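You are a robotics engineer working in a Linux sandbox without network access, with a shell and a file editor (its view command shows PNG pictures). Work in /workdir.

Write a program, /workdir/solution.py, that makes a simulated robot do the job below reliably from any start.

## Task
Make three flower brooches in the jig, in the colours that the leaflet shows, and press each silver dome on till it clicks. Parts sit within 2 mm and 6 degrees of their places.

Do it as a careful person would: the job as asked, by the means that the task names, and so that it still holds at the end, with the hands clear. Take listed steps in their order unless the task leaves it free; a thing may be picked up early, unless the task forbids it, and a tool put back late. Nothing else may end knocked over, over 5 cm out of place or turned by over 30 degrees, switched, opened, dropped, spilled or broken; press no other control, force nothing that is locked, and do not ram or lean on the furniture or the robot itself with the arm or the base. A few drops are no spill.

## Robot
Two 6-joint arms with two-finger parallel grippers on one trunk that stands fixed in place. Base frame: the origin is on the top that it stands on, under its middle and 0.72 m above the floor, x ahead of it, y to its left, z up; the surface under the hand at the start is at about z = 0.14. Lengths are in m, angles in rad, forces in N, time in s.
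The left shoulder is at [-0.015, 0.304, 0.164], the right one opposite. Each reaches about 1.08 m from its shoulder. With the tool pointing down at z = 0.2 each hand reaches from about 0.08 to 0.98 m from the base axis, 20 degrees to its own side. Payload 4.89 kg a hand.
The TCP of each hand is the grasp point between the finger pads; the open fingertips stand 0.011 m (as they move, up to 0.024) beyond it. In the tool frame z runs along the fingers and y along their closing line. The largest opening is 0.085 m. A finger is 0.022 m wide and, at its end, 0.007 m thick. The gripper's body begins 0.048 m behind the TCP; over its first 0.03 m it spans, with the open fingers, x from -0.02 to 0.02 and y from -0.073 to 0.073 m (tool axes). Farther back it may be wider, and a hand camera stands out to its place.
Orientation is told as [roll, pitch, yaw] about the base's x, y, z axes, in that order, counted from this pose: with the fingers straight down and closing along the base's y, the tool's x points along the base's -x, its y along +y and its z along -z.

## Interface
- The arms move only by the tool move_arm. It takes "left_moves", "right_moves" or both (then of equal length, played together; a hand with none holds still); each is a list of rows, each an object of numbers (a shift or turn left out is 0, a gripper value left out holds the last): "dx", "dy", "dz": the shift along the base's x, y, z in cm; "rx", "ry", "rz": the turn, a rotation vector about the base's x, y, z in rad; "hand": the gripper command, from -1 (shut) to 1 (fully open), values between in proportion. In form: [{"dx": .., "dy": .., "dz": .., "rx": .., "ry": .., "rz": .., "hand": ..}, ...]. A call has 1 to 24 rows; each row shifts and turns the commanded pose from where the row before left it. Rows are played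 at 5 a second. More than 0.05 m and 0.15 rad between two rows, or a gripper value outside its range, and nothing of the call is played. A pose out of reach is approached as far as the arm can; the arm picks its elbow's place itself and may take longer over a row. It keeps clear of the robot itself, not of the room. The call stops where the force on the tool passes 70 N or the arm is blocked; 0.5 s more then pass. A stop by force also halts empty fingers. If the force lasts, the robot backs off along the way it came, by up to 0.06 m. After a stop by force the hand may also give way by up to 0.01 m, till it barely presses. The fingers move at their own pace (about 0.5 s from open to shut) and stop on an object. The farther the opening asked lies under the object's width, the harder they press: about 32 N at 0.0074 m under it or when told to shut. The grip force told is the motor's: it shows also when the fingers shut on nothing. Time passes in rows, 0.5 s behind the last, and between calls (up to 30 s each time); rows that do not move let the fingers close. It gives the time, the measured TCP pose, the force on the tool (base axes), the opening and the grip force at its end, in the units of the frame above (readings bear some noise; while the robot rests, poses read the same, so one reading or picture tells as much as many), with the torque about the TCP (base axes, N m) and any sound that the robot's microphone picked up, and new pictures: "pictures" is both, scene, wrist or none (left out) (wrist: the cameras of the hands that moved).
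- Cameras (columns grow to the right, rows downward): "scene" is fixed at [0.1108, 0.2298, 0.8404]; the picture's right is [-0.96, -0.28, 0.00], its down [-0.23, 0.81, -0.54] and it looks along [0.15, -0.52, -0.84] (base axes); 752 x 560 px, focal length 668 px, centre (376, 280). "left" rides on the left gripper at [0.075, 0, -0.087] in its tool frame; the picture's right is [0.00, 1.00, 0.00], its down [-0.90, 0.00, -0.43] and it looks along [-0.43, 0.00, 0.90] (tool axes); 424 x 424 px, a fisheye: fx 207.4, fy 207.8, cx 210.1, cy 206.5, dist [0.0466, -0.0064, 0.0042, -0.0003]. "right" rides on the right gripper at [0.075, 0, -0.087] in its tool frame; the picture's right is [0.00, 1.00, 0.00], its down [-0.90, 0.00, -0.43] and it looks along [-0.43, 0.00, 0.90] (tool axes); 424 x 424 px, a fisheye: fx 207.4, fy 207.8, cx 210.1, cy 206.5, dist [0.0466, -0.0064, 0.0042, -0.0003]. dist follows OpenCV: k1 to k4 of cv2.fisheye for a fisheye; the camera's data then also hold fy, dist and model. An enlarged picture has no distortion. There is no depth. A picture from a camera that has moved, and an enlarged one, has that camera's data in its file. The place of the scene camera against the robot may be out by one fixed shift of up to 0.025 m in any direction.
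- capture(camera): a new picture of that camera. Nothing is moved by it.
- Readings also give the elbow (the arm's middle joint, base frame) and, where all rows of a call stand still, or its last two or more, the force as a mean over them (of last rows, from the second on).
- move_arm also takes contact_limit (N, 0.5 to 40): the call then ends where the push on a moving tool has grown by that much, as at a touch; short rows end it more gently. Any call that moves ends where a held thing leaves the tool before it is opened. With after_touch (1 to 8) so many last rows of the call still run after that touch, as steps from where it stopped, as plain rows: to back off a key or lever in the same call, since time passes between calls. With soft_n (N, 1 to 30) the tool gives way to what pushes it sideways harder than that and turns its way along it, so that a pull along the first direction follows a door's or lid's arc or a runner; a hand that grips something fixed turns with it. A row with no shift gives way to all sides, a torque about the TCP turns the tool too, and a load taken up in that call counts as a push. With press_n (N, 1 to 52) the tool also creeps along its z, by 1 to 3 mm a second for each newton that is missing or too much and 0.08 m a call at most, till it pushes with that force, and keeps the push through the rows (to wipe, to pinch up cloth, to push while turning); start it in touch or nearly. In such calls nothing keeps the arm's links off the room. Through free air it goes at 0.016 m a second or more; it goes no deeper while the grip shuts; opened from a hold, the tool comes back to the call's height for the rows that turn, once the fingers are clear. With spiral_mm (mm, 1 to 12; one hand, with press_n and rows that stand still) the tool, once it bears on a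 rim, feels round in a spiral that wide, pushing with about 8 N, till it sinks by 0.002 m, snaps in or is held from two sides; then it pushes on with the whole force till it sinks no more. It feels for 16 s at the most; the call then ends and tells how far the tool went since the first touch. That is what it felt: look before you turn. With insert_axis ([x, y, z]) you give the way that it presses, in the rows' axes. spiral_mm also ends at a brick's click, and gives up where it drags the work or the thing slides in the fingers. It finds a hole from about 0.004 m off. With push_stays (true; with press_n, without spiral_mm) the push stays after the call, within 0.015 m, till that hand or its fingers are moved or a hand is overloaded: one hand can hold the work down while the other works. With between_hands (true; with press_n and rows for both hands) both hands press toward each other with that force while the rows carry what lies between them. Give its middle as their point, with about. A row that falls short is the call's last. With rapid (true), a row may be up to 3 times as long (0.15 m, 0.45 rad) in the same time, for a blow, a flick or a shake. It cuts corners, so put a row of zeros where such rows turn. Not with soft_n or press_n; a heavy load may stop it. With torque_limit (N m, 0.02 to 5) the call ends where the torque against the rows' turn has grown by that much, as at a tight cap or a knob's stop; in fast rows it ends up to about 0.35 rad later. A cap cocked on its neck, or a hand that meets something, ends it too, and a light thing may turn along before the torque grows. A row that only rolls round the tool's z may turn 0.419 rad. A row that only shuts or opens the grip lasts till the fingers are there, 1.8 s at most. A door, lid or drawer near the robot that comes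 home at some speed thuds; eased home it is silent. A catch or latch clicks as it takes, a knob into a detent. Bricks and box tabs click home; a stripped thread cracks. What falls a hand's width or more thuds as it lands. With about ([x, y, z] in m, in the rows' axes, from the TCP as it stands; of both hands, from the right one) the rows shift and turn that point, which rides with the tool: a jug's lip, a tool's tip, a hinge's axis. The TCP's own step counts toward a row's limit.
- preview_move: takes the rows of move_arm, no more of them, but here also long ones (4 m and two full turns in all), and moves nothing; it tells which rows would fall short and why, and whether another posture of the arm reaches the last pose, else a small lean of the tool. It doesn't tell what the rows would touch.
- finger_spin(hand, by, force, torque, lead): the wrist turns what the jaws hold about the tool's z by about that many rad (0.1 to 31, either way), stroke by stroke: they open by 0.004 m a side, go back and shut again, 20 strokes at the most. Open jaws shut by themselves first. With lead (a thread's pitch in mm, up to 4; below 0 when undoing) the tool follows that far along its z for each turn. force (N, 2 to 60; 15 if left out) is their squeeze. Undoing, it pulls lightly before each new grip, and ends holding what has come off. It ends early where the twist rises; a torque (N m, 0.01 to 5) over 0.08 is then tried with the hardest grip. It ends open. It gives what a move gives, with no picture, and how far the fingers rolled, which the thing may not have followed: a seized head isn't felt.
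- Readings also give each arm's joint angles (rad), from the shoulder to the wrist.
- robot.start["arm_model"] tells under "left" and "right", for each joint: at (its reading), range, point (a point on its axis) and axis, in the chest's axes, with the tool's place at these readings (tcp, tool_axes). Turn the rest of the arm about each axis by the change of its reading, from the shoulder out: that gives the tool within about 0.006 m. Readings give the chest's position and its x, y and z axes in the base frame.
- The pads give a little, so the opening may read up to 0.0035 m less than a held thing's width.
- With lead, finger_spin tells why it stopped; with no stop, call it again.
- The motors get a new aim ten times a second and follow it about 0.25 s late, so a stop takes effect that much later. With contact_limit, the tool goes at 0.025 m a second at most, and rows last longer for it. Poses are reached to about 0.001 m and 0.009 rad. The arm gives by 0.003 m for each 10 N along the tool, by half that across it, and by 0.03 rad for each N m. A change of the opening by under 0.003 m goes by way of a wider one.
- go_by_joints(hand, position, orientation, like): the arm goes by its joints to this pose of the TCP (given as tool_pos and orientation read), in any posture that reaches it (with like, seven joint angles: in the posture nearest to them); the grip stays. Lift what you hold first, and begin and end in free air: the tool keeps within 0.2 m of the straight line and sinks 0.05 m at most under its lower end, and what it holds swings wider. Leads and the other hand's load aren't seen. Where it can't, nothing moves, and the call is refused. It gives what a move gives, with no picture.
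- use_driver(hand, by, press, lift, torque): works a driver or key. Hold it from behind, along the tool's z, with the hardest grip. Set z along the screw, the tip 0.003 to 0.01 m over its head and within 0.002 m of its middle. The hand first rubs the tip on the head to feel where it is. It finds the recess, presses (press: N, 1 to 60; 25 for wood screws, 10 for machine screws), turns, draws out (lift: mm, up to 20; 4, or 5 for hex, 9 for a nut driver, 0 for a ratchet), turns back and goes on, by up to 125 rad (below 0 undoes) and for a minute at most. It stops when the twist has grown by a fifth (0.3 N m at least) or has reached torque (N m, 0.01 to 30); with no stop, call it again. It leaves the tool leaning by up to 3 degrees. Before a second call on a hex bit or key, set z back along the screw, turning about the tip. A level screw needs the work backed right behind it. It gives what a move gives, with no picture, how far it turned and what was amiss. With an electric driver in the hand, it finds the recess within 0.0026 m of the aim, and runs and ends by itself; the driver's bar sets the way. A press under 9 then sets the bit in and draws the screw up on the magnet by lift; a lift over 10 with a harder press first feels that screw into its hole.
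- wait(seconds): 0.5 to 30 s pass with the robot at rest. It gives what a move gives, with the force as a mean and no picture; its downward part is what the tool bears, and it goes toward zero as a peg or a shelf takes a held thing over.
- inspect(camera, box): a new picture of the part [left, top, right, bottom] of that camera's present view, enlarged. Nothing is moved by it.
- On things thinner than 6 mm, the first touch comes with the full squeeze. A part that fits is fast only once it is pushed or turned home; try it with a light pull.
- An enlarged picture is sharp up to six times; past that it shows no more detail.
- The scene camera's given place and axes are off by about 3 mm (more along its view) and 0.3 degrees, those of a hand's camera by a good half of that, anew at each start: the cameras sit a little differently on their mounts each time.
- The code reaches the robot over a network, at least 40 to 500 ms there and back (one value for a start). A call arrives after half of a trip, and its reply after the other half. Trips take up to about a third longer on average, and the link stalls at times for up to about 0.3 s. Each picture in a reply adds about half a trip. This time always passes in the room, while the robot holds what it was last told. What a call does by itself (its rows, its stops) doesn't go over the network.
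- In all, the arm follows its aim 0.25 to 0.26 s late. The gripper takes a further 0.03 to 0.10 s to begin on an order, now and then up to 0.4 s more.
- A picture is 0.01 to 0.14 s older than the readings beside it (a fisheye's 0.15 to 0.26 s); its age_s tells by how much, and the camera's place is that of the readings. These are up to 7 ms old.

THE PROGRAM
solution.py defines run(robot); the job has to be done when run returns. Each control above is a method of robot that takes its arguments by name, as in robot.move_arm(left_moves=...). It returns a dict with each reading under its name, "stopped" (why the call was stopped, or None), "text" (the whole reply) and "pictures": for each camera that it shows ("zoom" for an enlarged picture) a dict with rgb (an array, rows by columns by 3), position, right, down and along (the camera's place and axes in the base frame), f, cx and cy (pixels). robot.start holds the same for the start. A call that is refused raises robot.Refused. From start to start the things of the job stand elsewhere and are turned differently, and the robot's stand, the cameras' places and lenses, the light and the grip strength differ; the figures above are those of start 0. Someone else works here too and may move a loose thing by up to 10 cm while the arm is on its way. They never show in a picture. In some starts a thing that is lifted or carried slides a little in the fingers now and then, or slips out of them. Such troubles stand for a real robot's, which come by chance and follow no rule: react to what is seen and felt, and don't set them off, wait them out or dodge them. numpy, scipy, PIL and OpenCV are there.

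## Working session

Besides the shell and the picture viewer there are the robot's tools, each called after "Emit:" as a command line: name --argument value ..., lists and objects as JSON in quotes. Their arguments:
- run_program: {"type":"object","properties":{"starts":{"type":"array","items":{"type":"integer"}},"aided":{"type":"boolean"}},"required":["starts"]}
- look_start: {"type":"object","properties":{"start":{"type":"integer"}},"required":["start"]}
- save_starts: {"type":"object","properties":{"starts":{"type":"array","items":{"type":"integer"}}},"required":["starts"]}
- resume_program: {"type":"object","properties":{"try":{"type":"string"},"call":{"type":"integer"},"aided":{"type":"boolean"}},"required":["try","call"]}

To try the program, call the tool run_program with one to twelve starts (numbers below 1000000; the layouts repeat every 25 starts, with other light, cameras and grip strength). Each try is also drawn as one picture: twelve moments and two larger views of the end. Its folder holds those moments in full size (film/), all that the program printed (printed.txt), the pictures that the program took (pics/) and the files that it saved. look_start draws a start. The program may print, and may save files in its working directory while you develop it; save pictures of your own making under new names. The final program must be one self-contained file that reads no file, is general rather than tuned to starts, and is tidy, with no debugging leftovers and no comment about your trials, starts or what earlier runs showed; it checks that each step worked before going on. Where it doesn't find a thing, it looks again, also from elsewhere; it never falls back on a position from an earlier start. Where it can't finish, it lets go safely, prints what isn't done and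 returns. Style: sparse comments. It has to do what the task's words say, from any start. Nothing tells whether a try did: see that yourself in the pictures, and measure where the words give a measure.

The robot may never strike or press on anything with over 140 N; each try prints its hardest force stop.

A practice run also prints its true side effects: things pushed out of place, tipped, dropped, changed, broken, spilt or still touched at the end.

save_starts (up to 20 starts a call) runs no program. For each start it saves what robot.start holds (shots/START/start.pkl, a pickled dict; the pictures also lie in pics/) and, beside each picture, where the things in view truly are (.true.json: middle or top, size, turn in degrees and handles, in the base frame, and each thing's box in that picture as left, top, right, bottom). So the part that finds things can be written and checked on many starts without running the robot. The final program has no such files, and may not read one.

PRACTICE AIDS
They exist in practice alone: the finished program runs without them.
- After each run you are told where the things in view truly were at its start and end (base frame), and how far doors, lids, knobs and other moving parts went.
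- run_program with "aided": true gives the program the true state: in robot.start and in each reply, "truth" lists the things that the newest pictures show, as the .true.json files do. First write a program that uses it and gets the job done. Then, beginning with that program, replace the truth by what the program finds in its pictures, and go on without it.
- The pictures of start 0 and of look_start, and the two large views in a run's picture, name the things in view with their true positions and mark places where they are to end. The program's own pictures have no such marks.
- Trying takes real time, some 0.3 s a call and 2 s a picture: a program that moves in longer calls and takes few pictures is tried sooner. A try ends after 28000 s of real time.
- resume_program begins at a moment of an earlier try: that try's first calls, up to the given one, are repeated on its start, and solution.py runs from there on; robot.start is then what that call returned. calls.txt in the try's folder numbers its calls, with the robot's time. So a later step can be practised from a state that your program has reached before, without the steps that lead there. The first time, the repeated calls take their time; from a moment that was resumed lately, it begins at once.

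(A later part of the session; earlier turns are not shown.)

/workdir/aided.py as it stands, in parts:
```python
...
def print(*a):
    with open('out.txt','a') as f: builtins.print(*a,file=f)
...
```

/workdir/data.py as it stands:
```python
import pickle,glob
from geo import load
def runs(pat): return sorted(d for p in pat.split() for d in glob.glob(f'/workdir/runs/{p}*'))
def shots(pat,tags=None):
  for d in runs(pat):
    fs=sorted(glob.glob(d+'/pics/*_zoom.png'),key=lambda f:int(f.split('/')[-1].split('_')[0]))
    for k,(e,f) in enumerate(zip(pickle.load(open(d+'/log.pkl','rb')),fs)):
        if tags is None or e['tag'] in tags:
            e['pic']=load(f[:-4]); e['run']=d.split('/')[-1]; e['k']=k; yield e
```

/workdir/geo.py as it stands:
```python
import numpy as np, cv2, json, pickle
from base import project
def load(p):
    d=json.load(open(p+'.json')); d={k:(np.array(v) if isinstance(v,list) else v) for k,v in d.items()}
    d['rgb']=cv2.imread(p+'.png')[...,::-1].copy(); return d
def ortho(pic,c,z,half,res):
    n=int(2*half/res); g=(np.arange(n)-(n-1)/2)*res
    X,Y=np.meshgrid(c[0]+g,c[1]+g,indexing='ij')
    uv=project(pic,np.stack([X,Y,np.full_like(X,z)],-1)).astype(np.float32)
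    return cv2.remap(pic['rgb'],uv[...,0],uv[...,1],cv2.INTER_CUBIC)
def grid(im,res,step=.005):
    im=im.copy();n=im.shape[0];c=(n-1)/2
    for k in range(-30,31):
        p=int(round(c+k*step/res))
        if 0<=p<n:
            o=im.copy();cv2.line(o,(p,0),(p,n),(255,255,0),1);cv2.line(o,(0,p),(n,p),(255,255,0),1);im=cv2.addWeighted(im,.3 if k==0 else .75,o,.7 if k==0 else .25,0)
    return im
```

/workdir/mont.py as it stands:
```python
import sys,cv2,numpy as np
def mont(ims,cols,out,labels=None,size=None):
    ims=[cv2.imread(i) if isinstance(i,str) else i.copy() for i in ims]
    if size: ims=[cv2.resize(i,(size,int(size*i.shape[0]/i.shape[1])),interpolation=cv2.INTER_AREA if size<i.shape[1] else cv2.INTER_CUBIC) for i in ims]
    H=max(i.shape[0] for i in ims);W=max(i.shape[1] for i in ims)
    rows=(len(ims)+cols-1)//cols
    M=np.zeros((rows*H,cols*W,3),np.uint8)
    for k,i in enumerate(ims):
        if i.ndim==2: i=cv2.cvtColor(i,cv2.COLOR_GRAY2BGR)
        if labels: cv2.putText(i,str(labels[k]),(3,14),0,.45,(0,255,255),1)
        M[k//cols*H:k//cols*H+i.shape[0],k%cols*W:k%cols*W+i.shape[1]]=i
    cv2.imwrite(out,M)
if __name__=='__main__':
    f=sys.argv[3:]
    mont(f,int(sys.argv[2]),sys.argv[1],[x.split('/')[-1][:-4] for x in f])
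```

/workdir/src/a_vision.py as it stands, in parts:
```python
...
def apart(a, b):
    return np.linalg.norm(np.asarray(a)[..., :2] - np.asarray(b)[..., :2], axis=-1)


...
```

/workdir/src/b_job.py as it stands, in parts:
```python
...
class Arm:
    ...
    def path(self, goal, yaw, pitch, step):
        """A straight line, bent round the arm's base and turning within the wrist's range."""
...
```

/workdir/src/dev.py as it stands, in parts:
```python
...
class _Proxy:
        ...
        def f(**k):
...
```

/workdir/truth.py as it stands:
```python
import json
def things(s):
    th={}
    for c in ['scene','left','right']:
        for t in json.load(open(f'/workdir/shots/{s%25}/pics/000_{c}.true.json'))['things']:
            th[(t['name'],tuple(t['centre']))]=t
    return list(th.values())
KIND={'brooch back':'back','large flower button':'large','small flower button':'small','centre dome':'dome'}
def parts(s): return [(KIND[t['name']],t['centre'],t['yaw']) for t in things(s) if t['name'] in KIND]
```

Emit:
run_program --starts '[0,1,2,3,9,16]'

```text
start 0: the program ran to its end; ended at 76 s after 67 calls; force stops 0; side effects: none; picture: runs/011_start0/film.png
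truly, at the start (base frame, m): brooch back middle [0.251, -0.404, 0.016], turned -13.0 degrees; large flower button middle [0.275, 0.038, 0.004], turned 17.0 degrees; small flower button middle [0.429, -0.444, 0.004], turned 180.0 degrees; brooch back middle [0.199, -0.392, 0.016], turned -103.0 degrees; large flower button middle [0.152, -0.24, 0.004], turned -30.0 degrees; small flower button middle [0.48, -0.223, 0.004], turned -108.0 degrees; brooch back middle [0.407, -0.367, 0.016], turned 84.0 degrees; large flower button middle [0.305, -0.061, 0.004], turned -118.0 degrees; small flower button middle [0.225, -0.297, 0.004], turned 33.0 degrees; centre dome middle [0.192, -0.113, 0.006], turned 20.0 degrees; centre dome middle [0.4, -0.094, 0.006], turned -44.0 degrees; centre dome middle [0.309, -0.519, 0.006], turned -148.0 degrees; thumb nut middle [0.41, 0.1, 0.008], turned 180.0 degrees; press spindle middle [0.425, 0.195, 0.044], turned 180.0 degrees; thumb nut middle [0.335, 0.1, 0.008], turned 180.0 degrees; spindle block middle [0.425, 0.195, 0.02], turned -90.0 degrees
truly, at the end (base frame, m): brooch back middle [0.251, -0.404, 0.016], turned -13.0 degrees; large flower button middle [0.275, 0.038, 0.004], turned 17.0 degrees; small flower button middle [0.429, -0.444, 0.004], turned 180.0 degrees; brooch back middle [0.199, -0.392, 0.016], turned -103.0 degrees; large flower button middle [0.152, -0.24, 0.004], turned -30.0 degrees; small flower button middle [0.48, -0.223, 0.004], turned -108.0 degrees; brooch back middle [0.407, -0.367, 0.016], turned 84.0 degrees; large flower button middle [0.305, -0.061, 0.004], turned -118.0 degrees; small flower button middle [0.225, -0.297, 0.004], turned 33.0 degrees; centre dome middle [0.192,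 -0.113, 0.006], turned 20.0 degrees; centre dome middle [0.4, -0.094, 0.006], turned -44.0 degrees; centre dome middle [0.309, -0.519, 0.006], turned -148.0 degrees; brooch jig middle [0.327, -0.255, 0.008], turned -90.0 degrees; brooch leaflet middle [0.628, -0.274, 0.133], turned -90.0 degrees; press bridge middle [0.42, 0.525, 0.01], turned -90.0 degrees; ram plate middle [0.335, 0.525, 0.006], turned -90.0 degrees
truly, parts that move: top chest drawer slides from 0 (shut) to 313 (open) mm: 0 at the start, 0 to 0 on the way, 0 at the end
calls 67 pics 52 cpu 12 layers [0, 0, 0]

start 1: the program ran to its end; ended at 78 s after 65 calls; force stops 0; side effects: none; picture: runs/011_start1/film.png
truly, at the start (base frame, m): brooch back middle [0.395, -0.241, 0.016], turned -79.0 degrees; large flower button middle [0.376, 0.081, 0.004], turned -106.0 degrees; small flower button middle [0.205, -0.227, 0.004], turned 167.0 degrees; brooch back middle [0.123, -0.163, 0.016], turned -164.0 degrees; large flower button middle [0.285, -0.027, 0.004], turned 168.0 degrees; small flower button middle [0.463, -0.175, 0.004], turned -23.0 degrees; brooch back middle [0.225, -0.302, 0.016], turned 118.0 degrees; large flower button middle [0.148, -0.313, 0.004], turned -86.0 degrees; small flower button middle [0.464, -0.417, 0.004], turned -134.0 degrees; centre dome middle [0.341, -0.055, 0.006], turned -14.0 degrees; centre dome middle [0.219, -0.104, 0.006], turned 164.0 degrees; centre dome middle [0.27, -0.495, 0.006], turned -34.0 degrees; brooch leaflet middle [0.619, -0.131, 0.133], turned -90.0 degrees; thumb nut middle [0.41, 0.15, 0.008], turned 180.0 degrees; press spindle middle [0.425, 0.245, 0.044], turned 180.0 degrees; thumb nut middle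 [0.335, 0.15, 0.008], turned 180.0 degrees
truly, at the end (base frame, m): brooch back middle [0.395, -0.241, 0.016], turned -79.0 degrees; large flower button middle [0.376, 0.081, 0.004], turned -106.0 degrees; small flower button middle [0.205, -0.227, 0.004], turned 167.0 degrees; brooch back middle [0.123, -0.163, 0.016], turned -164.0 degrees; large flower button middle [0.285, -0.027, 0.004], turned 168.0 degrees; small flower button middle [0.463, -0.175, 0.004], turned -23.0 degrees; brooch back middle [0.225, -0.302, 0.016], turned 118.0 degrees; large flower button middle [0.148, -0.313, 0.004], turned -86.0 degrees; small flower button middle [0.464, -0.417, 0.004], turned -134.0 degrees; centre dome middle [0.341, -0.055, 0.006], turned -14.0 degrees; centre dome middle [0.219, -0.104, 0.006], turned 164.0 degrees; centre dome middle [0.27, -0.495, 0.006], turned -34.0 degrees; brooch jig middle [0.327, -0.205, 0.008], turned -90.0 degrees; brooch leaflet middle [0.619, -0.131, 0.133], turned -90.0 degrees; press base middle [0.335, 0.375, 0.068], turned -90.0 degrees; press leaflet middle [0.619, 0.395, 0.133], turned -90.0 degrees
calls 65 pics 50 cpu 12 layers [0, 0, 0]

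start 2: the program ran to its end; ended at 77 s after 70 calls; force stops 0; side effects: none; picture: runs/011_start2/film.png
truly, at the start (base frame, m): brooch back middle [0.312, -0.144, 0.016], turned -31.0 degrees; large flower button middle [0.416, -0.221, 0.004], turned 19.0 degrees; small flower button middle [0.17, -0.387, 0.004], turned 4.0 degrees; brooch back middle [0.166, -0.136, 0.016], turned 177.0 degrees; large flower button middle [0.445, -0.107, 0.004], turned -178.0 degrees; small flower button middle [0.327, -0.555, 0.004], turned -176.0 degrees; brooch back middle [0.141, -0.184, 0.016], turned -36.0 degrees; large flower button middle [0.139, -0.311, 0.004], turned 70.0 degrees; small flower button middle [0.209, -0.577, 0.004], turned -176.0 degrees; centre dome middle [0.423, -0.353, 0.006], turned -156.0 degrees; centre dome middle [0.476, -0.19, 0.006], turned -73.0 degrees; centre dome middle [0.217, -0.49, 0.006], turned -13.0 degrees; press spindle middle [0.425, 0.095, 0.044], turned 180.0 degrees; thumb nut middle [0.41, 0.0, 0.008], turned 180.0 degrees; thumb nut middle [0.335, 0.0, 0.008], turned 180.0 degrees; spindle block middle [0.425, 0.095, 0.02], turned -90.0 degrees
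truly, at the end (base frame, m): brooch back middle [0.312, -0.144, 0.016], turned -31.0 degrees; large flower button middle [0.416, -0.221, 0.004], turned 19.0 degrees; small flower button middle [0.17, -0.387, 0.004], turned 4.0 degrees; brooch back middle [0.166, -0.136, 0.016], turned 177.0 degrees; large flower button middle [0.445, -0.107, 0.004], turned -178.0 degrees; small flower button middle [0.327, -0.555, 0.004], turned -176.0 degrees; brooch back middle [0.141, -0.184, 0.016], turned -36.0 degrees; large flower button middle [0.139, -0.311, 0.004], turned 70.0 degrees; small flower button middle [0.209, -0.577, 0.004], turned -176.0 degrees; centre dome middle [0.423, -0.353, 0.006], turned -156.0 degrees; centre dome middle [0.476, -0.19, 0.006], turned -73.0 degrees; centre dome middle [0.217, -0.49, 0.006], turned -13.0 degrees; brooch jig middle [0.327, -0.355, 0.008], turned -90.0 degrees; brooch leaflet middle [0.611, -0.32, 0.133], turned -92.0 degrees; press bridge middle [0.42, 0.425, 0.01], turned -90.0 degrees; ram plate middle [0.335, 0.425, 0.006], turned -90.0 degrees
calls 70 pics 55 cpu 12 layers [0, 0, 0]

start 3: the program ran to its end; ended at 82 s after 71 calls; force stops 0; side effects: none; picture: runs/011_start3/film.png
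truly, at the start (base frame, m): brooch back middle [0.381, -0.185, 0.016], turned -38.0 degrees; large flower button middle [0.299, -0.071, 0.004], turned -19.0 degrees; small flower button middle [0.203, -0.427, 0.004], turned 68.0 degrees; brooch back middle [0.206, -0.042, 0.016], turned -100.0 degrees; large flower button middle [0.228, -0.248, 0.004], turned 92.0 degrees; small flower button middle [0.401, -0.437, 0.004], turned -147.0 degrees; brooch back middle [0.235, -0.351, 0.016], turned 51.0 degrees; large flower button middle [0.18, -0.165, 0.004], turned 110.0 degrees; small flower button middle [0.274, -0.504, 0.004], turned -77.0 degrees; centre dome middle [0.412, -0.287, 0.006], turned -36.0 degrees; centre dome middle [0.402, -0.091, 0.006], turned -35.0 degrees; centre dome middle [0.267, -0.419, 0.006], turned 67.0 degrees; press spindle middle [0.425, 0.095, 0.044], turned -180.0 degrees; thumb nut middle [0.41, 0.0, 0.008], turned -180.0 degrees; thumb nut middle [0.335, 0.0, 0.008], turned -180.0 degrees; spindle block middle [0.425, 0.095, 0.02], turned -90.0 degrees
truly, at the end (base frame, m): brooch back middle [0.381, -0.185, 0.016], turned -38.0 degrees; large flower button middle [0.299, -0.071, 0.004], turned -19.0 degrees; small flower button middle [0.203, -0.427, 0.004], turned 68.0 degrees; brooch back middle [0.206, -0.042, 0.016], turned -100.0 degrees; large flower button middle [0.228, -0.248, 0.004], turned 92.0 degrees; small flower button middle [0.401, -0.437, 0.004], turned -147.0 degrees; brooch back middle [0.235, -0.351, 0.016], turned 51.0 degrees; large flower button middle [0.18, -0.165, 0.004], turned 110.0 degrees; small flower button middle [0.274, -0.504, 0.004], turned -77.0 degrees; centre dome middle [0.412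, -0.287, 0.006], turned -36.0 degrees; centre dome middle [0.402, -0.091, 0.006], turned -35.0 degrees; centre dome middle [0.267, -0.419, 0.006], turned 67.0 degrees; brooch jig middle [0.327, -0.355, 0.008], turned -90.0 degrees; brooch leaflet middle [0.612, -0.33, 0.133], turned -85.0 degrees; press bridge middle [0.42, 0.425, 0.01], turned -90.0 degrees; ram plate middle [0.335, 0.425, 0.006], turned -90.0 degrees
calls 71 pics 56 cpu 12 layers [0, 0, 0]

start 9: the program ran to its end; ended at 70 s after 67 calls; force stops 0; side effects: none; picture: runs/011_start9/film.png
truly, at the start (base frame, m): brooch back middle [0.474, -0.191, 0.016], turned 179.0 degrees; large flower button middle [0.399, -0.124, 0.004], turned -178.0 degrees; small flower button middle [0.429, -0.263, 0.004], turned -105.0 degrees; brooch back middle [0.222, -0.254, 0.016], turned 81.0 degrees; large flower button middle [0.112, -0.017, 0.004], turned 135.0 degrees; small flower button middle [0.24, -0.198, 0.004], turned -127.0 degrees; brooch back middle [0.411, -0.416, 0.016], turned 176.0 degrees; large flower button middle [0.258, -0.011, 0.004], turned 101.0 degrees; small flower button middle [0.413, -0.342, 0.004], turned -160.0 degrees; centre dome middle [0.19, -0.304, 0.006], turned -171.0 degrees; centre dome middle [0.338, -0.007, 0.006], turned -17.0 degrees; centre dome middle [0.358, -0.066, 0.006], turned -103.0 degrees; thumb nut middle [0.41, 0.1, 0.008], turned -180.0 degrees; press spindle middle [0.425, 0.195, 0.044], turned -180.0 degrees; brooch leaflet middle [0.627, -0.205, 0.133], turned -92.0 degrees; thumb nut middle [0.335, 0.1, 0.008], turned -180.0 degrees
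truly, at the end (base frame, m): brooch back middle [0.474, -0.191, 0.016], turned 179.0 degrees; large flower button middle [0.399, -0.124, 0.004], turned -178.0 degrees; small flower button middle [0.429, -0.263, 0.004], turned -105.0 degrees; brooch back middle [0.222, -0.254, 0.016], turned 81.0 degrees; large flower button middle [0.112, -0.017, 0.004], turned 135.0 degrees; small flower button middle [0.24, -0.198, 0.004], turned -127.0 degrees; brooch back middle [0.411, -0.416, 0.016], turned 176.0 degrees; large flower button middle [0.258, -0.011, 0.004], turned 101.0 degrees; small flower button middle [0.413, -0.342, 0.004], turned -160.0 degrees; centre dome middle [0.19, -0.304, 0.006], turned -171.0 degrees; centre dome middle [0.338, -0.007, 0.006], turned -17.0 degrees; centre dome middle [0.358, -0.066, 0.006], turned -103.0 degrees; brooch jig middle [0.327, -0.255, 0.008], turned -90.0 degrees; brooch leaflet middle [0.627, -0.205, 0.133], turned -92.0 degrees; press bridge middle [0.42, 0.525, 0.01], turned -90.0 degrees; ram plate middle [0.335, 0.525, 0.006], turned -90.0 degrees
calls 67 pics 51 cpu 12 layers [0, 0, 0]

start 16: the program ran to its end; ended at 76 s after 69 calls; force stops 0; side effects: none; picture: runs/011_start16/film.png
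truly, at the start (base frame, m): brooch back middle [0.172, -0.146, 0.016], turned -96.0 degrees; large flower button middle [0.346, -0.079, 0.004], turned -158.0 degrees; small flower button middle [0.246, -0.493, 0.004], turned -169.0 degrees; brooch back middle [0.484, -0.313, 0.016], turned 113.0 degrees; large flower button middle [0.46, -0.037, 0.004], turned -180.0 degrees; small flower button middle [0.161, -0.479, 0.004], turned 139.0 degrees; brooch back middle [0.338, -0.402, 0.016], turned -142.0 degrees; large flower button middle [0.234, -0.129, 0.004], turned 65.0 degrees; small flower button middle [0.198, -0.301, 0.004], turned 34.0 degrees; centre dome middle [0.391, -0.355, 0.006], turned -48.0 degrees; centre dome middle [0.422, -0.146, 0.006], turned -115.0 degrees; centre dome middle [0.18, -0.351, 0.006], turned -116.0 degrees; thumb nut middle [0.41, 0.1, 0.008], turned 180.0 degrees; press spindle middle [0.425, 0.195, 0.044], turned 180.0 degrees; thumb nut middle [0.335, 0.1, 0.008], turned 180.0 degrees; brooch leaflet middle [0.619, -0.255, 0.133], turned -90.0 degrees
truly, at the end (base frame, m): brooch back middle [0.172, -0.146, 0.016], turned -96.0 degrees; large flower button middle [0.346, -0.079, 0.004], turned -158.0 degrees; small flower button middle [0.246, -0.493, 0.004], turned -169.0 degrees; brooch back middle [0.484, -0.313, 0.016], turned 113.0 degrees; large flower button middle [0.46, -0.037, 0.004], turned -180.0 degrees; small flower button middle [0.161, -0.479, 0.004], turned 139.0 degrees; brooch back middle [0.338, -0.402, 0.016], turned -142.0 degrees; large flower button middle [0.234, -0.129, 0.004], turned 65.0 degrees; small flower button middle [0.198, -0.301, 0.004], turned 34.0 degrees; centre dome middle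 [0.391, -0.355, 0.006], turned -48.0 degrees; centre dome middle [0.422, -0.146, 0.006], turned -115.0 degrees; centre dome middle [0.18, -0.351, 0.006], turned -116.0 degrees; brooch jig middle [0.327, -0.255, 0.008], turned -90.0 degrees; brooch leaflet middle [0.619, -0.255, 0.133], turned -90.0 degrees; press bridge middle [0.42, 0.525, 0.01], turned -90.0 degrees; ram plate middle [0.335, 0.525, 0.006], turned -90.0 degrees
calls 69 pics 54 cpu 12 layers [0, 0, 0]
```

```bash
cd /workdir; cut -c1-170 runs/011_start0/out.txt; for s in 1 2 3 9 16; do grep -h "<\|!" runs/011_start$s/out.txt | cut -c1-260; done
```

```text
   3.1 c1 > scan ([430.0, -250.0], 0.27)
   7.6 c4   id #1 [329.0, -334.0] [0.37, 0.13, 0.22, 0.34] ->
   7.6 c5   id #2 [405.0, -369.0] [0.61, 0.12, 0.24, 0.31] -> back 
   7.6 c6   id #3 [329.0, -257.0] [0.39, 0.14, 0.21, 0.3] ->
   7.6 c7   id #4 [329.0, -180.0] [0.32, 0.13, 0.22, 0.3] ->
   7.6 c8   id #5 [398.0, -94.0] [0.27, 0.09, 0.2, 0.55] -> dome 
   7.6 c9   id #6 [248.0, -407.0] [0.67, 0.09, 0.26, 0.27] -> back 
   7.6 c10   id #7 [478.0, -224.0] [0.33, 0.2, 0.8, 0.48] -> small flower red
   7.6 c11   id #8 [589.0, -375.0] [0.26, 0.19, 0.4, 0.28] ->
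   7.6 c12   id #9 [428.0, -444.0] [0.22, 0.18, 0.84, 0.4] -> small flower white
   7.6 c13   id #10 [590.0, -430.0] [0.28, 0.24, 0.35, 0.31] ->
   7.6 c14   id #11 [591.0, -302.0] [0.2, 0.2, 0.33, 0.29] ->
   7.6 c15   id #12 [305.0, -63.0] [0.3, 0.79, 0.38, 0.4] -> large flower green
   7.6 c15 > scan ([430.0, 20.0], 0.27)
  17.1 c18   id #14 [273.0, 36.0] [0.26, 0.82, 0.38, 0.45] -> large flower pink
  17.1 c19   id #15 [246.0, 107.0] [0.23, 0.31, 0.36, 0.28] ->
  17.1 c20   id #16 [557.0, 189.0] [0.22, 0.25, 0.31, 0.28] ->
  17.1 c21   id #17 [329.0, 101.0] [0.34, 0.22, 0.36, 0.21] ->
  17.1 c22   id #18 [408.0, 100.0] [0.34, 0.18, 0.36, 0.25] ->
  17.1 c23   id #19 [316.0, 188.0] [0.19, 0.27, 0.34, 0.14] ->
  17.1 c23 > scan ([200.0, 0.0], 0.27)
  24.0 c26   id #21 [255.0, 108.0] [0.26, 0.33, 0.39, 0.23] ->
  24.0 c27   id #22 [189.0, -116.0] [0.27, 0.11, 0.25, 0.62] -> dome 
  24.0 c28   id #23 [324.0, 169.0] [0.16, 0.12, 0.18, 0.3] ->
  24.0 c29   id #24 [341.0, 101.0] [0.19, 0.17, 0.33, 0.24] ->
  24.0 c29 > scan ([200.0, -270.0], 0.27)
  29.5 c32   id #26 [335.0, -334.0] [0.28, 0.15, 0.21, 0.26] ->
  29.5 c33   id #27 [197.0, -395.0] [0.6, 0.17, 0.22, 0.27] -> back 
  29.5 c34   id #28 [149.0, -242.0] [0.33, 0.77, 0.33, 0.41] -> large flower orange
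  29.5 c35   id #29 [335.0, -257.0] [0.28, 0.14, 0.22, 0.23] ->
  29.5 c36   id #30 [222.0, -299.0] [0.35, 0.16, 0.81, 0.51] -> small flower yellow
  29.5 c37   id #31 [335.0, -180.0] [0.24, 0.15, 0.22, 0.22] ->
  29.5 c38   id #32 [97.0, -383.0] [0.18, 0.14, 0.17, 0.31] ->
  29.5 c38 > scan ([200.0, -550.0], 0.27)
  36.8 c41   id #34 [309.0, -519.0] [0.29, 0.14, 0.21, 0.55] -> dome 
  36.8 c42   id #35 [13.0, -596.0] [0.18, 0.17, 0.27, 0.26] ->
  36.8 c43   id #36 [42.0, -581.0] [0.19, 0.13, 0.19, 0.24] ->
  36.8 c44   id #37 [98.0, -461.0] [0.14, 0.17, 0.22, 0.25] ->
  36.8 c45   id #38 [277.0, -677.0] [0.22, 0.15, 0.16, 0.16] ->
  36.8 c46   id #39 [323.0, -740.0] [0.14, 0.22, 0.2, 0.14] ->
  36.8 c46 > scan ([430.0, -520.0], 0.27)
  43.7 c49   id #41 [589.0, -435.0] [0.23, 0.25, 0.42, 0.35] ->
  43.7 c50   id #42 [588.0, -377.0] [0.23, 0.21, 0.33, 0.34] ->
  43.7 c51   id #43 [574.0, -455.0] [0.17, 0.13, 0.15, 0.17] ->
  43.7 c51 > find_jig 
  68.2 c62 < find_jig (True, [326.0, -255.3, 0.0], np.float64(-0.0005), [0.6, 0.1, 0.8, -4.1, 3.1, 1.1], ['b', 'b', 'b', 'd', 'd', 'd', 'lg', 'lo', 'lp', 'sr', 'sw', 'sy'
  68.2 c62 > read_leaflet 
  72.0 c66 < read_leaflet [('green', -0.8, 0.76), ('yellow', -1.0, 0.75), ('orange', -0.8, 0.75), ('red', -0.2, 0.69), ('pink', -0.8, 0.74), ('white', -0.2, 0.77)]
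  69.8 c61 < find_jig (True, [328.3, -204.8, 0.0], np.float64(-0.0003), [0.8, -0.0, -3.0, 6.7, 1.5, 1.4], ['b', 'b', 'b', 'd', 'd', 'd', 'lg', 'lo', 'lp', 'sr', 'sr', 'sw', 'sy'])
  74.0 c64 < read_leaflet [('green', 0.0, 0.76), ('yellow', 0.0, 0.79), ('orange', 0.0, 0.8), ('red', 0.0, 0.73), ('pink', 0.0, 0.81), ('white', 0.0, 0.87)]
  69.5 c66 < find_jig (True, [325.7, -355.1, 0.0], np.float64(-0.0011), [0.1, -0.2, 4.5, -6.8, -0.7, -0.5], ['b', 'b', 'b', 'd', 'd', 'd', 'lg', 'lo', 'lp', 'sr', 'sw', 'sy'])
  73.4 c69 < read_leaflet [('green', -0.4, 0.78), ('yellow', 0.2, 0.79), ('orange', -0.4, 0.76), ('red', -0.7, 0.73), ('pink', -0.4, 0.7), ('white', -0.7, 0.76)]
  74.2 c66 < find_jig (True, [328.1, -354.6, 0.0], np.float64(-0.0042), [-0.1, 0.1, 2.6, -9.5, -2.3, 1.1], ['b', 'b', 'b', 'd', 'd', 'd', 'lg', 'lo', 'lp', 'sr', 'sw', 'sy', 'sy'])
  78.0 c70 < read_leaflet [('green', 0.4, 0.77), ('yellow', -0.2, 0.76), ('orange', 0.4, 0.79), ('red', 0.7, 0.75), ('pink', 0.4, 0.79), ('white', 0.7, 0.88)]
  62.6 c62 < find_jig (True, [327.8, -254.4, 0.0], np.float64(-0.0049), [0.7, 0.2, -3.2, 2.5, 4.8, 2.2], ['b', 'b', 'b', 'd', 'd', 'd', 'lg', 'lo', 'lp', 'sr', 'sr', 'sw', 'sy'])
  66.6 c66 < read_leaflet [('green', -0.4, 0.79), ('yellow', 0.2, 0.78), ('orange', 0.2, 0.77), ('red', 0.2, 0.71), ('pink', -0.4, 0.77), ('white', 0.2, 0.85)]
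  68.3 c65 < find_jig (True, [326.6, -253.7, 0.0], np.float64(-0.0034), [0.7, 0.2, 1.4, -5.3, 0.6, -0.6], ['b', 'b', 'b', 'd', 'd', 'd', 'lg', 'lo', 'lp', 'sr', 'sw', 'sy'])
  72.3 c68 < read_leaflet [('green', -0.2, 0.78), ('yellow', -0.2, 0.76), ('orange', -0.8, 0.75), ('red', -1.0, 0.72), ('pink', -0.8, 0.71), ('white', -1.0, 0.75)]
```

```bash
cd /workdir && cat > t11.py <<'E'
import sys; sys.path.insert(0,'src')
from a_vision import *
from data import *
from truth import parts
from mont import mont
import re
N={'back':0,'large':1,'small':2,'dome':3}
T=[];F=[]
for e in shots(sys.argv[1],['identify']):
    s=int(e['run'].split('start')[1]); g=e['fits'][0][1]; sc=[f[4] for f in e['fits']]
    near=[p for p in parts(s) if apart(p[1],g)<.012]
    if near: k=N[near[0][0]]; T.append((sc[k],k,sc,e))
    else: F.append((max(sc),int(np.argmax(sc)),sc,e))
for k in range(4):
    print(k,'true',np.sort([t[0] for t in T if t[1]==k]).round(2)[:12],'false',np.sort([t[2][k] for t in F])[::-1][:8].round(2))
sel=sorted(T,key=lambda t:t[0])[:10]+sorted(F,key=lambda t:-t[0])[:10]
ims=[];lab=[]
for s,k,sc,e in sel:
    im=e['pic']['rgb'][106:318,106:318,::-1]; ims.append(np.clip(im*(110/np.median(im)),0,255).astype(np.uint8)); lab.append('%s %d k%d %.2f'%(e['run'][9:],e['k'],k,s))
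mont(ims,5,'v/a.png',lab,size=300)
E
python t11.py 011
```

```text
0 true [0.58 0.58 0.59 0.59 0.6  0.6  0.6  0.61 0.63 0.64 0.65 0.65] false [0.41 0.41 0.41 0.4  0.4  0.39 0.39 0.39]
1 true [0.7  0.75 0.76 0.77 0.77 0.77 0.78 0.78 0.79 0.8  0.82 0.82] false [0.38 0.36 0.34 0.33 0.33 0.32 0.32 0.31]
2 true [0.73 0.76 0.76 0.77 0.77 0.78 0.79 0.8  0.8  0.81 0.82 0.84] false [0.55 0.52 0.5  0.45 0.44 0.44 0.44 0.43]
3 true [0.51 0.54 0.54 0.54 0.55 0.55 0.58 0.58 0.59 0.6  0.6  0.61] false [0.38 0.37 0.36 0.35 0.35 0.35 0.35 0.34]
```

View /workdir/v/a.png

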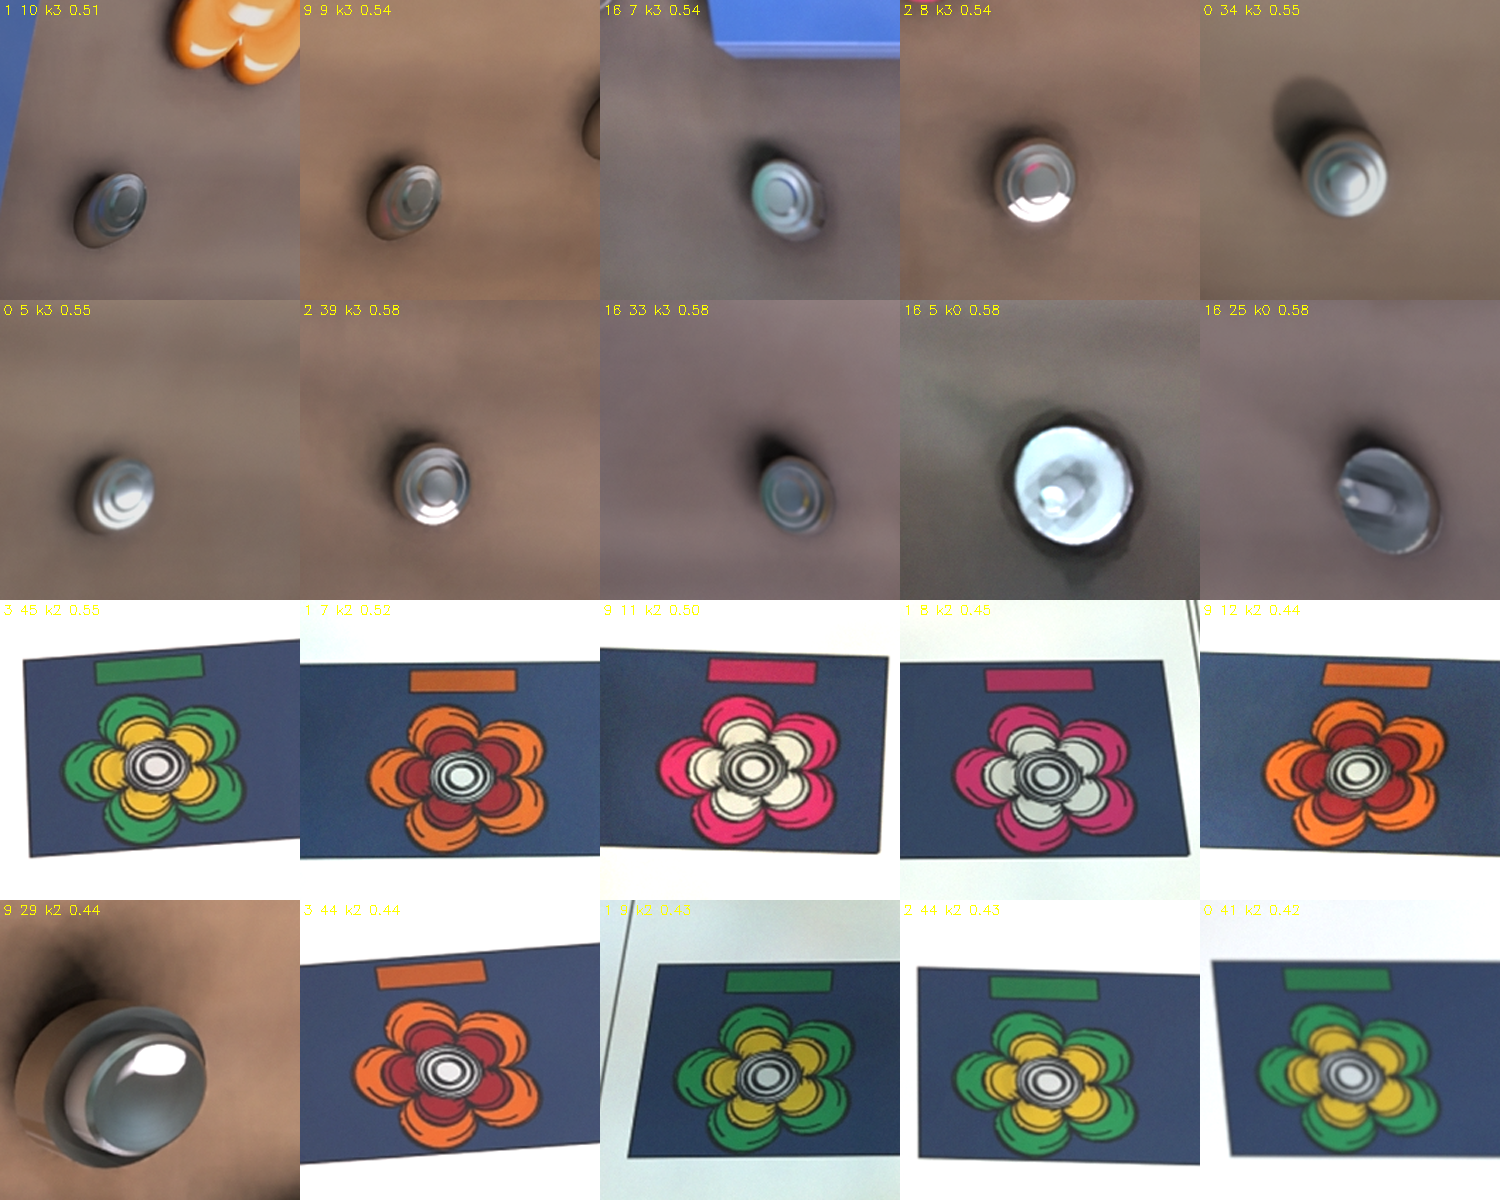

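```bash
cd /workdir && ls && cat build.sh && wc -l src/*.py && cat src/a_vision.py
```

```text
aided.py
base.py
build.sh
data.py
fix.pkl
geo.py
lay.py
mont.py
pics
runs
shots
solution.py
src
start0
t1.py
t10.py
t11.py
t2.py
t3.py
t4.py
t5.py
t6.py
t7.py
t8.py
t9.py
truth.py
v
vis.py
#!/bin/bash
cd /workdir
if [ "$1" = clean ]; then cat src/a_vision.py src/b_job.py > solution.py
else cat src/a_vision.py src/b_job.py src/dev.py > solution.py; [ -n "$1" ] && cat "$1" >> solution.py; fi
python -c "import solution"
  311 src/a_vision.py
  576 src/b_job.py
   78 src/dev.py
    2 src/only_prep.py
  967 total
"""Make three flower brooches in the jig, using the right arm and its hand camera."""
import math
from dataclasses import dataclass

import cv2
import numpy as np
from scipy import ndimage
from scipy.optimize import minimize
from scipy.spatial.transform import Rotation

PI = math.pi
FIFTH = 2 * PI / 5
UP = np.array([0., 0., 1.])
LEVEL = np.eye(3)[:2]


@dataclass(frozen=True)
class Kind:
    name: str
    radius: float
    width: float          # between the pads
    tips: float           # fingertips over its underside when gripped
    entry: float          # height of its underside as it meets the pocket or post
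    seat: float           # height of its underside in the brooch
    colours: tuple = ()
    petal: tuple = ()     # distance from the middle, radius, height


BACK = Kind('back', .012, .006, .011, .016, .010)
LARGE = Kind('large flower', .0256, .048, .0008, .041, .0185,
             ('pink', 'orange', 'green'), (.01525, .01035, .0046))
SMALL = Kind('small flower', .0179, .033, .0008, .041, .0268,
             ('red', 'yellow', 'white'), (.01065, .0072, .0044))
DOME = Kind('dome', .009, .0175, .0018, .041, .0345)
KINDS = (BACK, LARGE, SMALL, DOME)
HUES = {'pink': 330, 'orange': 28, 'green': 145, 'red': 357, 'yellow': 50}

JIG_HALF = np.array([.033, .11])
JIG_TOP = .016
POCKETS = np.array([[.007, y, 0] for y in (-.075, 0, .075)])


@dataclass(eq=False)
class Part:
    kind: Kind
    position: np.ndarray  # middle of its underside
    yaw: float            # direction of a petal
    score: float
    colour: str = ''


class Unfinished(Exception):
    pass


def wrap(angle, period=2 * PI):
    return (angle + period / 2) % period - period / 2


def heading(yaw):
    return np.array([math.cos(yaw), math.sin(yaw), 0.])


def turned(points, yaw):
    return points @ Rotation.from_euler('z', yaw).as_matrix().T


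def apart(a, b):
    return np.linalg.norm(np.asarray(a)[..., :2] - np.asarray(b)[..., :2], axis=-1)


def lattice(reach, step, axes=LEVEL):
    ticks = np.arange(-round(reach / step), round(reach / step) + 1) * step
    return np.stack(np.meshgrid(ticks, ticks, indexing='ij'), -1) @ axes


# Outlines are arrays of edge samples, each row a point and its tangent.

def arc(radius, z, centre=(0, 0), middle=0., half=PI, count=36):
    a = middle + half * ((2 * np.arange(count) + 1) / count - 1)
    c, s = np.cos(a), np.sin(a)
    return np.column_stack([centre[0] + radius * c, centre[1] + radius * s, z + 0 * a, -s, c, 0 * a])


def segment(a, b, count):
    a, b = np.array(a, float), np.array(b, float)
    points = a + np.outer(np.arange(count) + .5, b - a) / count
    return np.hstack([points, np.tile((b - a) / math.dist(a, b), (count, 1))])


def rectangle(centre, half, z, step):
    corners = [(*(np.array(centre) + np.multiply(half, s)), z) for s in ((-1, -1), (1, -1), (1, 1), (-1, 1))]
    return np.vstack([segment(a, b, round(math.dist(a, b) / step))
                      for a, b in zip(corners, corners[1:] + corners[:1])])


def placed(outline, position, yaw=0.):
    return np.hstack([turned(outline[:, :3], yaw) + position, turned(outline[:, 3:], yaw)])


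def part_outline(kind, eye, yaw):
    """The edges that a part standing at the origin shows to a camera at `eye`."""
    near = math.atan2(eye[1], eye[0])
    if kind is BACK:
        side = .003 * heading(near + PI / 2)
        lean = round(16 * min(1., math.hypot(*eye[:2]) / eye[2]))
        post = [segment(s * side + .011 * UP, s * side + .029 * UP, lean) for s in (-1, 1) if lean]
        return np.vstack([arc(.01195, .0086, count=48), arc(.0016, .0316, count=12), arc(.003, .0298, count=18),
                          arc(.0119, .0015, middle=near, half=1.2, count=10)] + post)
    if kind is DOME:
        return np.vstack([arc(.0078, .0102, count=44), arc(.0035, .0129, count=20), arc(.0044, .012, count=20),
                          arc(.0059, .0114, middle=near, half=1.8, count=12),
                          arc(.0066, .0104, middle=near, half=1.8, count=12),
                          arc(.0088, .0007, middle=near, half=1.3, count=14)])
    distance, radius, z = kind.petal
    rim = np.vstack([arc(radius, z, distance * heading(a), a, 1.35, 16) for a in yaw + FIFTH * np.arange(5)])
    # The rim is rounded, so its silhouette runs low on the near side and high on the far side.
    out, ray = np.cross(rim[:, 3:], UP), eye - rim[:, :3]
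    slope = np.arctan2(-(out * ray).sum(1), ray[:, 2])[:, None]
    rim[:, :3] += .0055 * (out * (np.cos(slope) - 1) + UP * np.sin(slope))
    return rim


def jig_outline():
    tabs = [rectangle((-.0265, y), (.00405, .0151), JIG_TOP, .003) for y in POCKETS[:, 1]]
    rims = [arc(.0126, JIG_TOP, pocket, count=24) for pocket in POCKETS]
    return np.vstack([rectangle((0, 0), (.0333, .11), JIG_TOP, .008)] + tabs + rims)


def tint(rgb):
    """Log brightness and two log colour ratios, the ratios weighted up against shadows."""
    r, g, b = np.moveaxis(np.log(rgb + 10), -1, 0)
    return np.stack([(r + g + b) / 3, 2 * (r - g), 2 * (g - b)], -1)


def gradients(image):
    return [cv2.Sobel(image, -1, i, 1 - i) / 8 for i in (1, 0)]


def edge_field(rgb, sigma):
    """Edge directions as double-angle vectors, evened out for local contrast."""
    gx, gy = gradients(sigma * tint(cv2.GaussianBlur(rgb, (0, 0), sigma)))
    strength = np.sqrt((gx * gx + gy * gy).sum(2)) + 1e-6
    level = cv2.GaussianBlur(strength, (0, 0), 2.5 * sigma) + strength / 2 + .012
    return np.dstack([(gx * gx - gy * gy).sum(2), 2 * (gx * gy).sum(2)]) / (strength * level)[..., None]


class View:
    """An undistorted picture whose camera pose is corrected by `fix` (shift and turn, camera axes)."""

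    def __init__(self, picture, fix=np.zeros(6)):
        self.picture = picture
        self.rgb = np.asarray(picture['rgb'], np.float32)
        self.focal, self.centre = picture['f'], np.array([picture['cx'], picture['cy']])
        self.fields = {}
        self.correct(fix)

    def correct(self, fix):
        axes = np.array([self.picture[name] for name in ('right', 'down', 'along')], float).T
        self.eye = np.array(self.picture['position']) + axes @ fix[:3]
        self.axes = axes @ Rotation.from_rotvec(fix[3:]).as_matrix()

    def project(self, points):
        local = (points - self.eye) @ self.axes
        return self.centre + self.focal * local[..., :2] / np.maximum(local[..., 2:], 1e-3)

    def rays(self, pixels):
        return np.column_stack([(pixels - self.centre) / self.focal, np.ones(len(pixels))]) @ self.axes.T

    def covers(self, points, margin=2):
        pixels = self.project(points)
        return ((pixels > margin) & (pixels < np.array(self.rgb.shape[1::-1]) - 1 - margin)).all(-1)

    def sample(self, image, points):
        pixels = self.project(points).astype(np.float32)
        return cv2.remap(image, pixels[..., 0], pixels[..., 1], cv2.INTER_LINEAR)

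    def support(self, outline, shifts, blur):
        """How well the picture's edges, blurred by `blur` m, bear out an outline at each shift (-1 to 1)."""
        points = outline[:, :3] + shifts.mean(0)
        depth = (points.mean(0) - self.eye) @ self.axes[:, 2]
        sigma = round(2 * float(np.clip(blur * self.focal / depth, 1, 12))) / 2
        if sigma not in self.fields:
            self.fields[sigma] = edge_field(self.rgb, sigma)
        along = self.project(points + 1e-4 * outline[:, 3:]) - self.project(points)
        angle = 2 * np.arctan2(along[:, 1], along[:, 0])
        field = self.sample(self.fields[sigma], outline[:, :3] + shifts[:, None])
        return -(field[..., 0] * np.cos(angle) + field[..., 1] * np.sin(angle)).mean(1)


def align(view, outline_at, position, reach, yaws, lever, axes=LEVEL):
    """Coarse-to-fine search for the position and yaw at which an outline fits best."""
    for step in (.0008, .0003, .0001) if lever else (.0003, .0001):
        shifts = lattice(reach, step, axes).reshape(-1, 3)
        scores = np.array([view.support(outline_at(position, yaw), shifts, step) for yaw in yaws])
        i, j = np.unravel_index(scores.argmax(), scores.shape)
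        position, yaw = position + shifts[j], yaws[i]
        reach = min(reach, 1.6 * step)
        yaws = yaw + np.linspace(-1, 1, 7) * 1.6 * step / lever if lever else [yaw]
    return position, yaw, float(scores.max())


def fit_part(view, kind, guess, reach, axes=LEVEL):
    def outline_at(position, yaw):
        return placed(part_outline(kind, view.eye - position, yaw), position)

    yaws, lever = (np.arange(12) * FIFTH / 12, kind.petal[0]) if kind.petal else ([0.], 0)
    part = Part(kind, *align(view, outline_at, guess, reach, yaws, lever, axes))
    if kind.petal:
        part.colour = petal_colour(view, part)
    return part


def fit_jig(view, guess, yaws, reach):
    """With a single yaw, only the position is sought, from the part of the jig that is in view."""
    outline = jig_outline()
    if len(yaws) == 1:
        outline = outline[view.covers(placed(outline, guess, yaws[0])[:, :3], 8)]
    return align(view, lambda position, yaw: placed(outline, position, yaw), guess, reach, yaws,
                 .06 if len(yaws) > 1 else 0)


def petal_colour(view, part):
    angles = (part.yaw + FIFTH * np.arange(5)[:, None] + np.linspace(-.2, .2, 7)).ravel()
    points = [[part.position + r * part.kind.radius * heading(a) + .006 * UP for a in angles]
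              for r in np.linspace(.76, .88, 4)]
    rgb = view.sample(cv2.GaussianBlur(view.rgb, (0, 0), 1), np.array(points)).reshape(-1, 3)
    vivid = np.argsort(np.ptp(rgb, axis=1))[len(rgb) // 2:]
    hue, saturation, _ = cv2.cvtColor(np.median(rgb[vivid], 0)[None, None] / 255, cv2.COLOR_RGB2HSV)[0, 0]
    if saturation < .33 and 'white' in part.kind.colours:
        return 'white'
    return min((c for c in part.kind.colours if c in HUES), key=lambda c: abs(wrap(hue - HUES[c], 360)))


def candidates(view, centre, half):
    """Places in a wide view that look like a part with plain surroundings, best first."""
    step, size = .001, 41
    points = lattice(half, step) + [centre[0], centre[1], .007]
    inside = view.covers(points, 5)
    field = edge_field(view.sample(view.rgb, points), 1.2) * inside[..., None]
    shapes = [arc(.012, 0, count=90), arc(.008, 0, count=60)]
    shapes += [part_outline(kind, UP, yaw) for kind in (LARGE, SMALL) for yaw in np.arange(9) * FIFTH / 9]
    scores = []
    for shape in shapes:
        kernel = np.zeros((2 * size + 1, 2 * size + 1, 2), np.float32)
        i, j = (np.round(shape[:, :2] / step).astype(int) + size).T
        angle = 2 * np.arctan2(shape[:, 3], shape[:, 4])
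        np.add.at(kernel, (i, j), -np.column_stack([np.cos(angle), np.sin(angle)]) / len(shape))
        scores.append(sum(cv2.filter2D(field[..., c], -1, kernel[..., c], borderType=cv2.BORDER_CONSTANT)
                          for c in (0, 1)))
    best = np.max(scores, 0)
    peaks = (best == ndimage.maximum_filter(best, 35)) & (best > .42) & inside
    return (points[peaks] * [1, 1, 0])[np.argsort(-best[peaks])]


def calibrate(views, position, yaw):
    """Fit the hand camera's mounting error and the jig's pose to views from several sides."""
    outline, still = jig_outline(), np.zeros((1, 3))
    scale = np.array([.001, .001, .01] + [.001] * 3 + [.007] * 3)

    def cost(x, blur):
        x = x * scale
        jig = placed(outline, position + [x[0], x[1], 0], yaw + x[2])
        for view in views:
            view.correct(x[3:])
        return -np.mean([view.support(jig, still, blur)[0] for view in views])

    x = np.zeros(9)
    for blur in (.003, .0014, .0005):
        x = minimize(cost, x, (blur,), 'BFGS', options=dict(eps=.02, gtol=1e-4, maxiter=60)).x
    score, x = -cost(x, blur), x * scale
    return x[3:], position + [x[0], x[1], 0], yaw + x[2], score


def panels(view):
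    """Corners of the dark oblongs on paper: the leaflet's drawings of the jig."""
    brightness = tint(cv2.GaussianBlur(view.rgb, (0, 0), 1))[..., 0]
    paper = ndimage.grey_closing(cv2.medianBlur(brightness, 5), int(.17 * view.focal))
    dark = ndimage.binary_opening(paper - brightness > .35, np.ones((int(view.focal / 90) | 1,) * 2))
    found = []
    for contour in cv2.findContours(dark.astype(np.uint8), cv2.RETR_LIST, cv2.CHAIN_APPROX_NONE)[0]:
        hull = cv2.convexHull(contour)
        corners = cv2.approxPolyDP(hull, .025 * cv2.arcLength(hull, True), True)[:, 0].astype(np.float32)
        if len(corners) != 4 or cv2.contourArea(contour) < .8 * cv2.contourArea(hull):
            continue
        sides = np.linalg.norm(corners - np.roll(corners, -1, 0), axis=1)
        if sides[0] < sides[1]:
            corners, sides = np.roll(corners, 1, 0), np.roll(sides, 1)
        if sides[0] > .15 * view.focal and 2 < sides[::2].sum() / sides[1::2].sum() < 6:
            found.append(corners)
    return found


def read_panel(view, corners):
    """The flowers of a drawing from above, in the jig's frame: a large and a small one for each pocket."""
    size, height, per_metre = (520, 220), 10., 2000
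    target = np.array([(-1, -1), (1, -1), (1, 1), (-1, 1)]) * JIG_HALF[::-1] * per_metre + np.divide(size, 2)
    readings = []
    for ordered in (corners, np.roll(corners, 2, 0)):
        warp = cv2.getPerspectiveTransform(ordered, np.float32(target))
        flat = cv2.warpPerspective(view.rgb, warp, size, borderMode=cv2.BORDER_REPLICATE)
        paper = np.median(flat[np.r_[:30, -30:0]], (0, 1))
        sheet = View(dict(rgb=flat * 220 / (paper + 1), position=height * UP, right=(0, 1, 0), down=(1, 0, 0),
                          along=-UP, f=per_metre * height, cx=size[0] / 2, cy=size[1] / 2))
        position, yaw, _ = fit_jig(sheet, np.zeros(3), [-.01, 0., .01], .002)
        flowers = [{kind: fit_part(sheet, kind, position + turned(pocket, yaw), .002) for kind in (LARGE, SMALL)}
                   for pocket in POCKETS]
        for part in (part for pair in flowers for part in pair.values()):
            part.yaw -= yaw
        readings.append((np.mean([part.score for pair in flowers for part in pair.values()]), flowers))
    return max(readings, key=lambda reading: reading[0])
```

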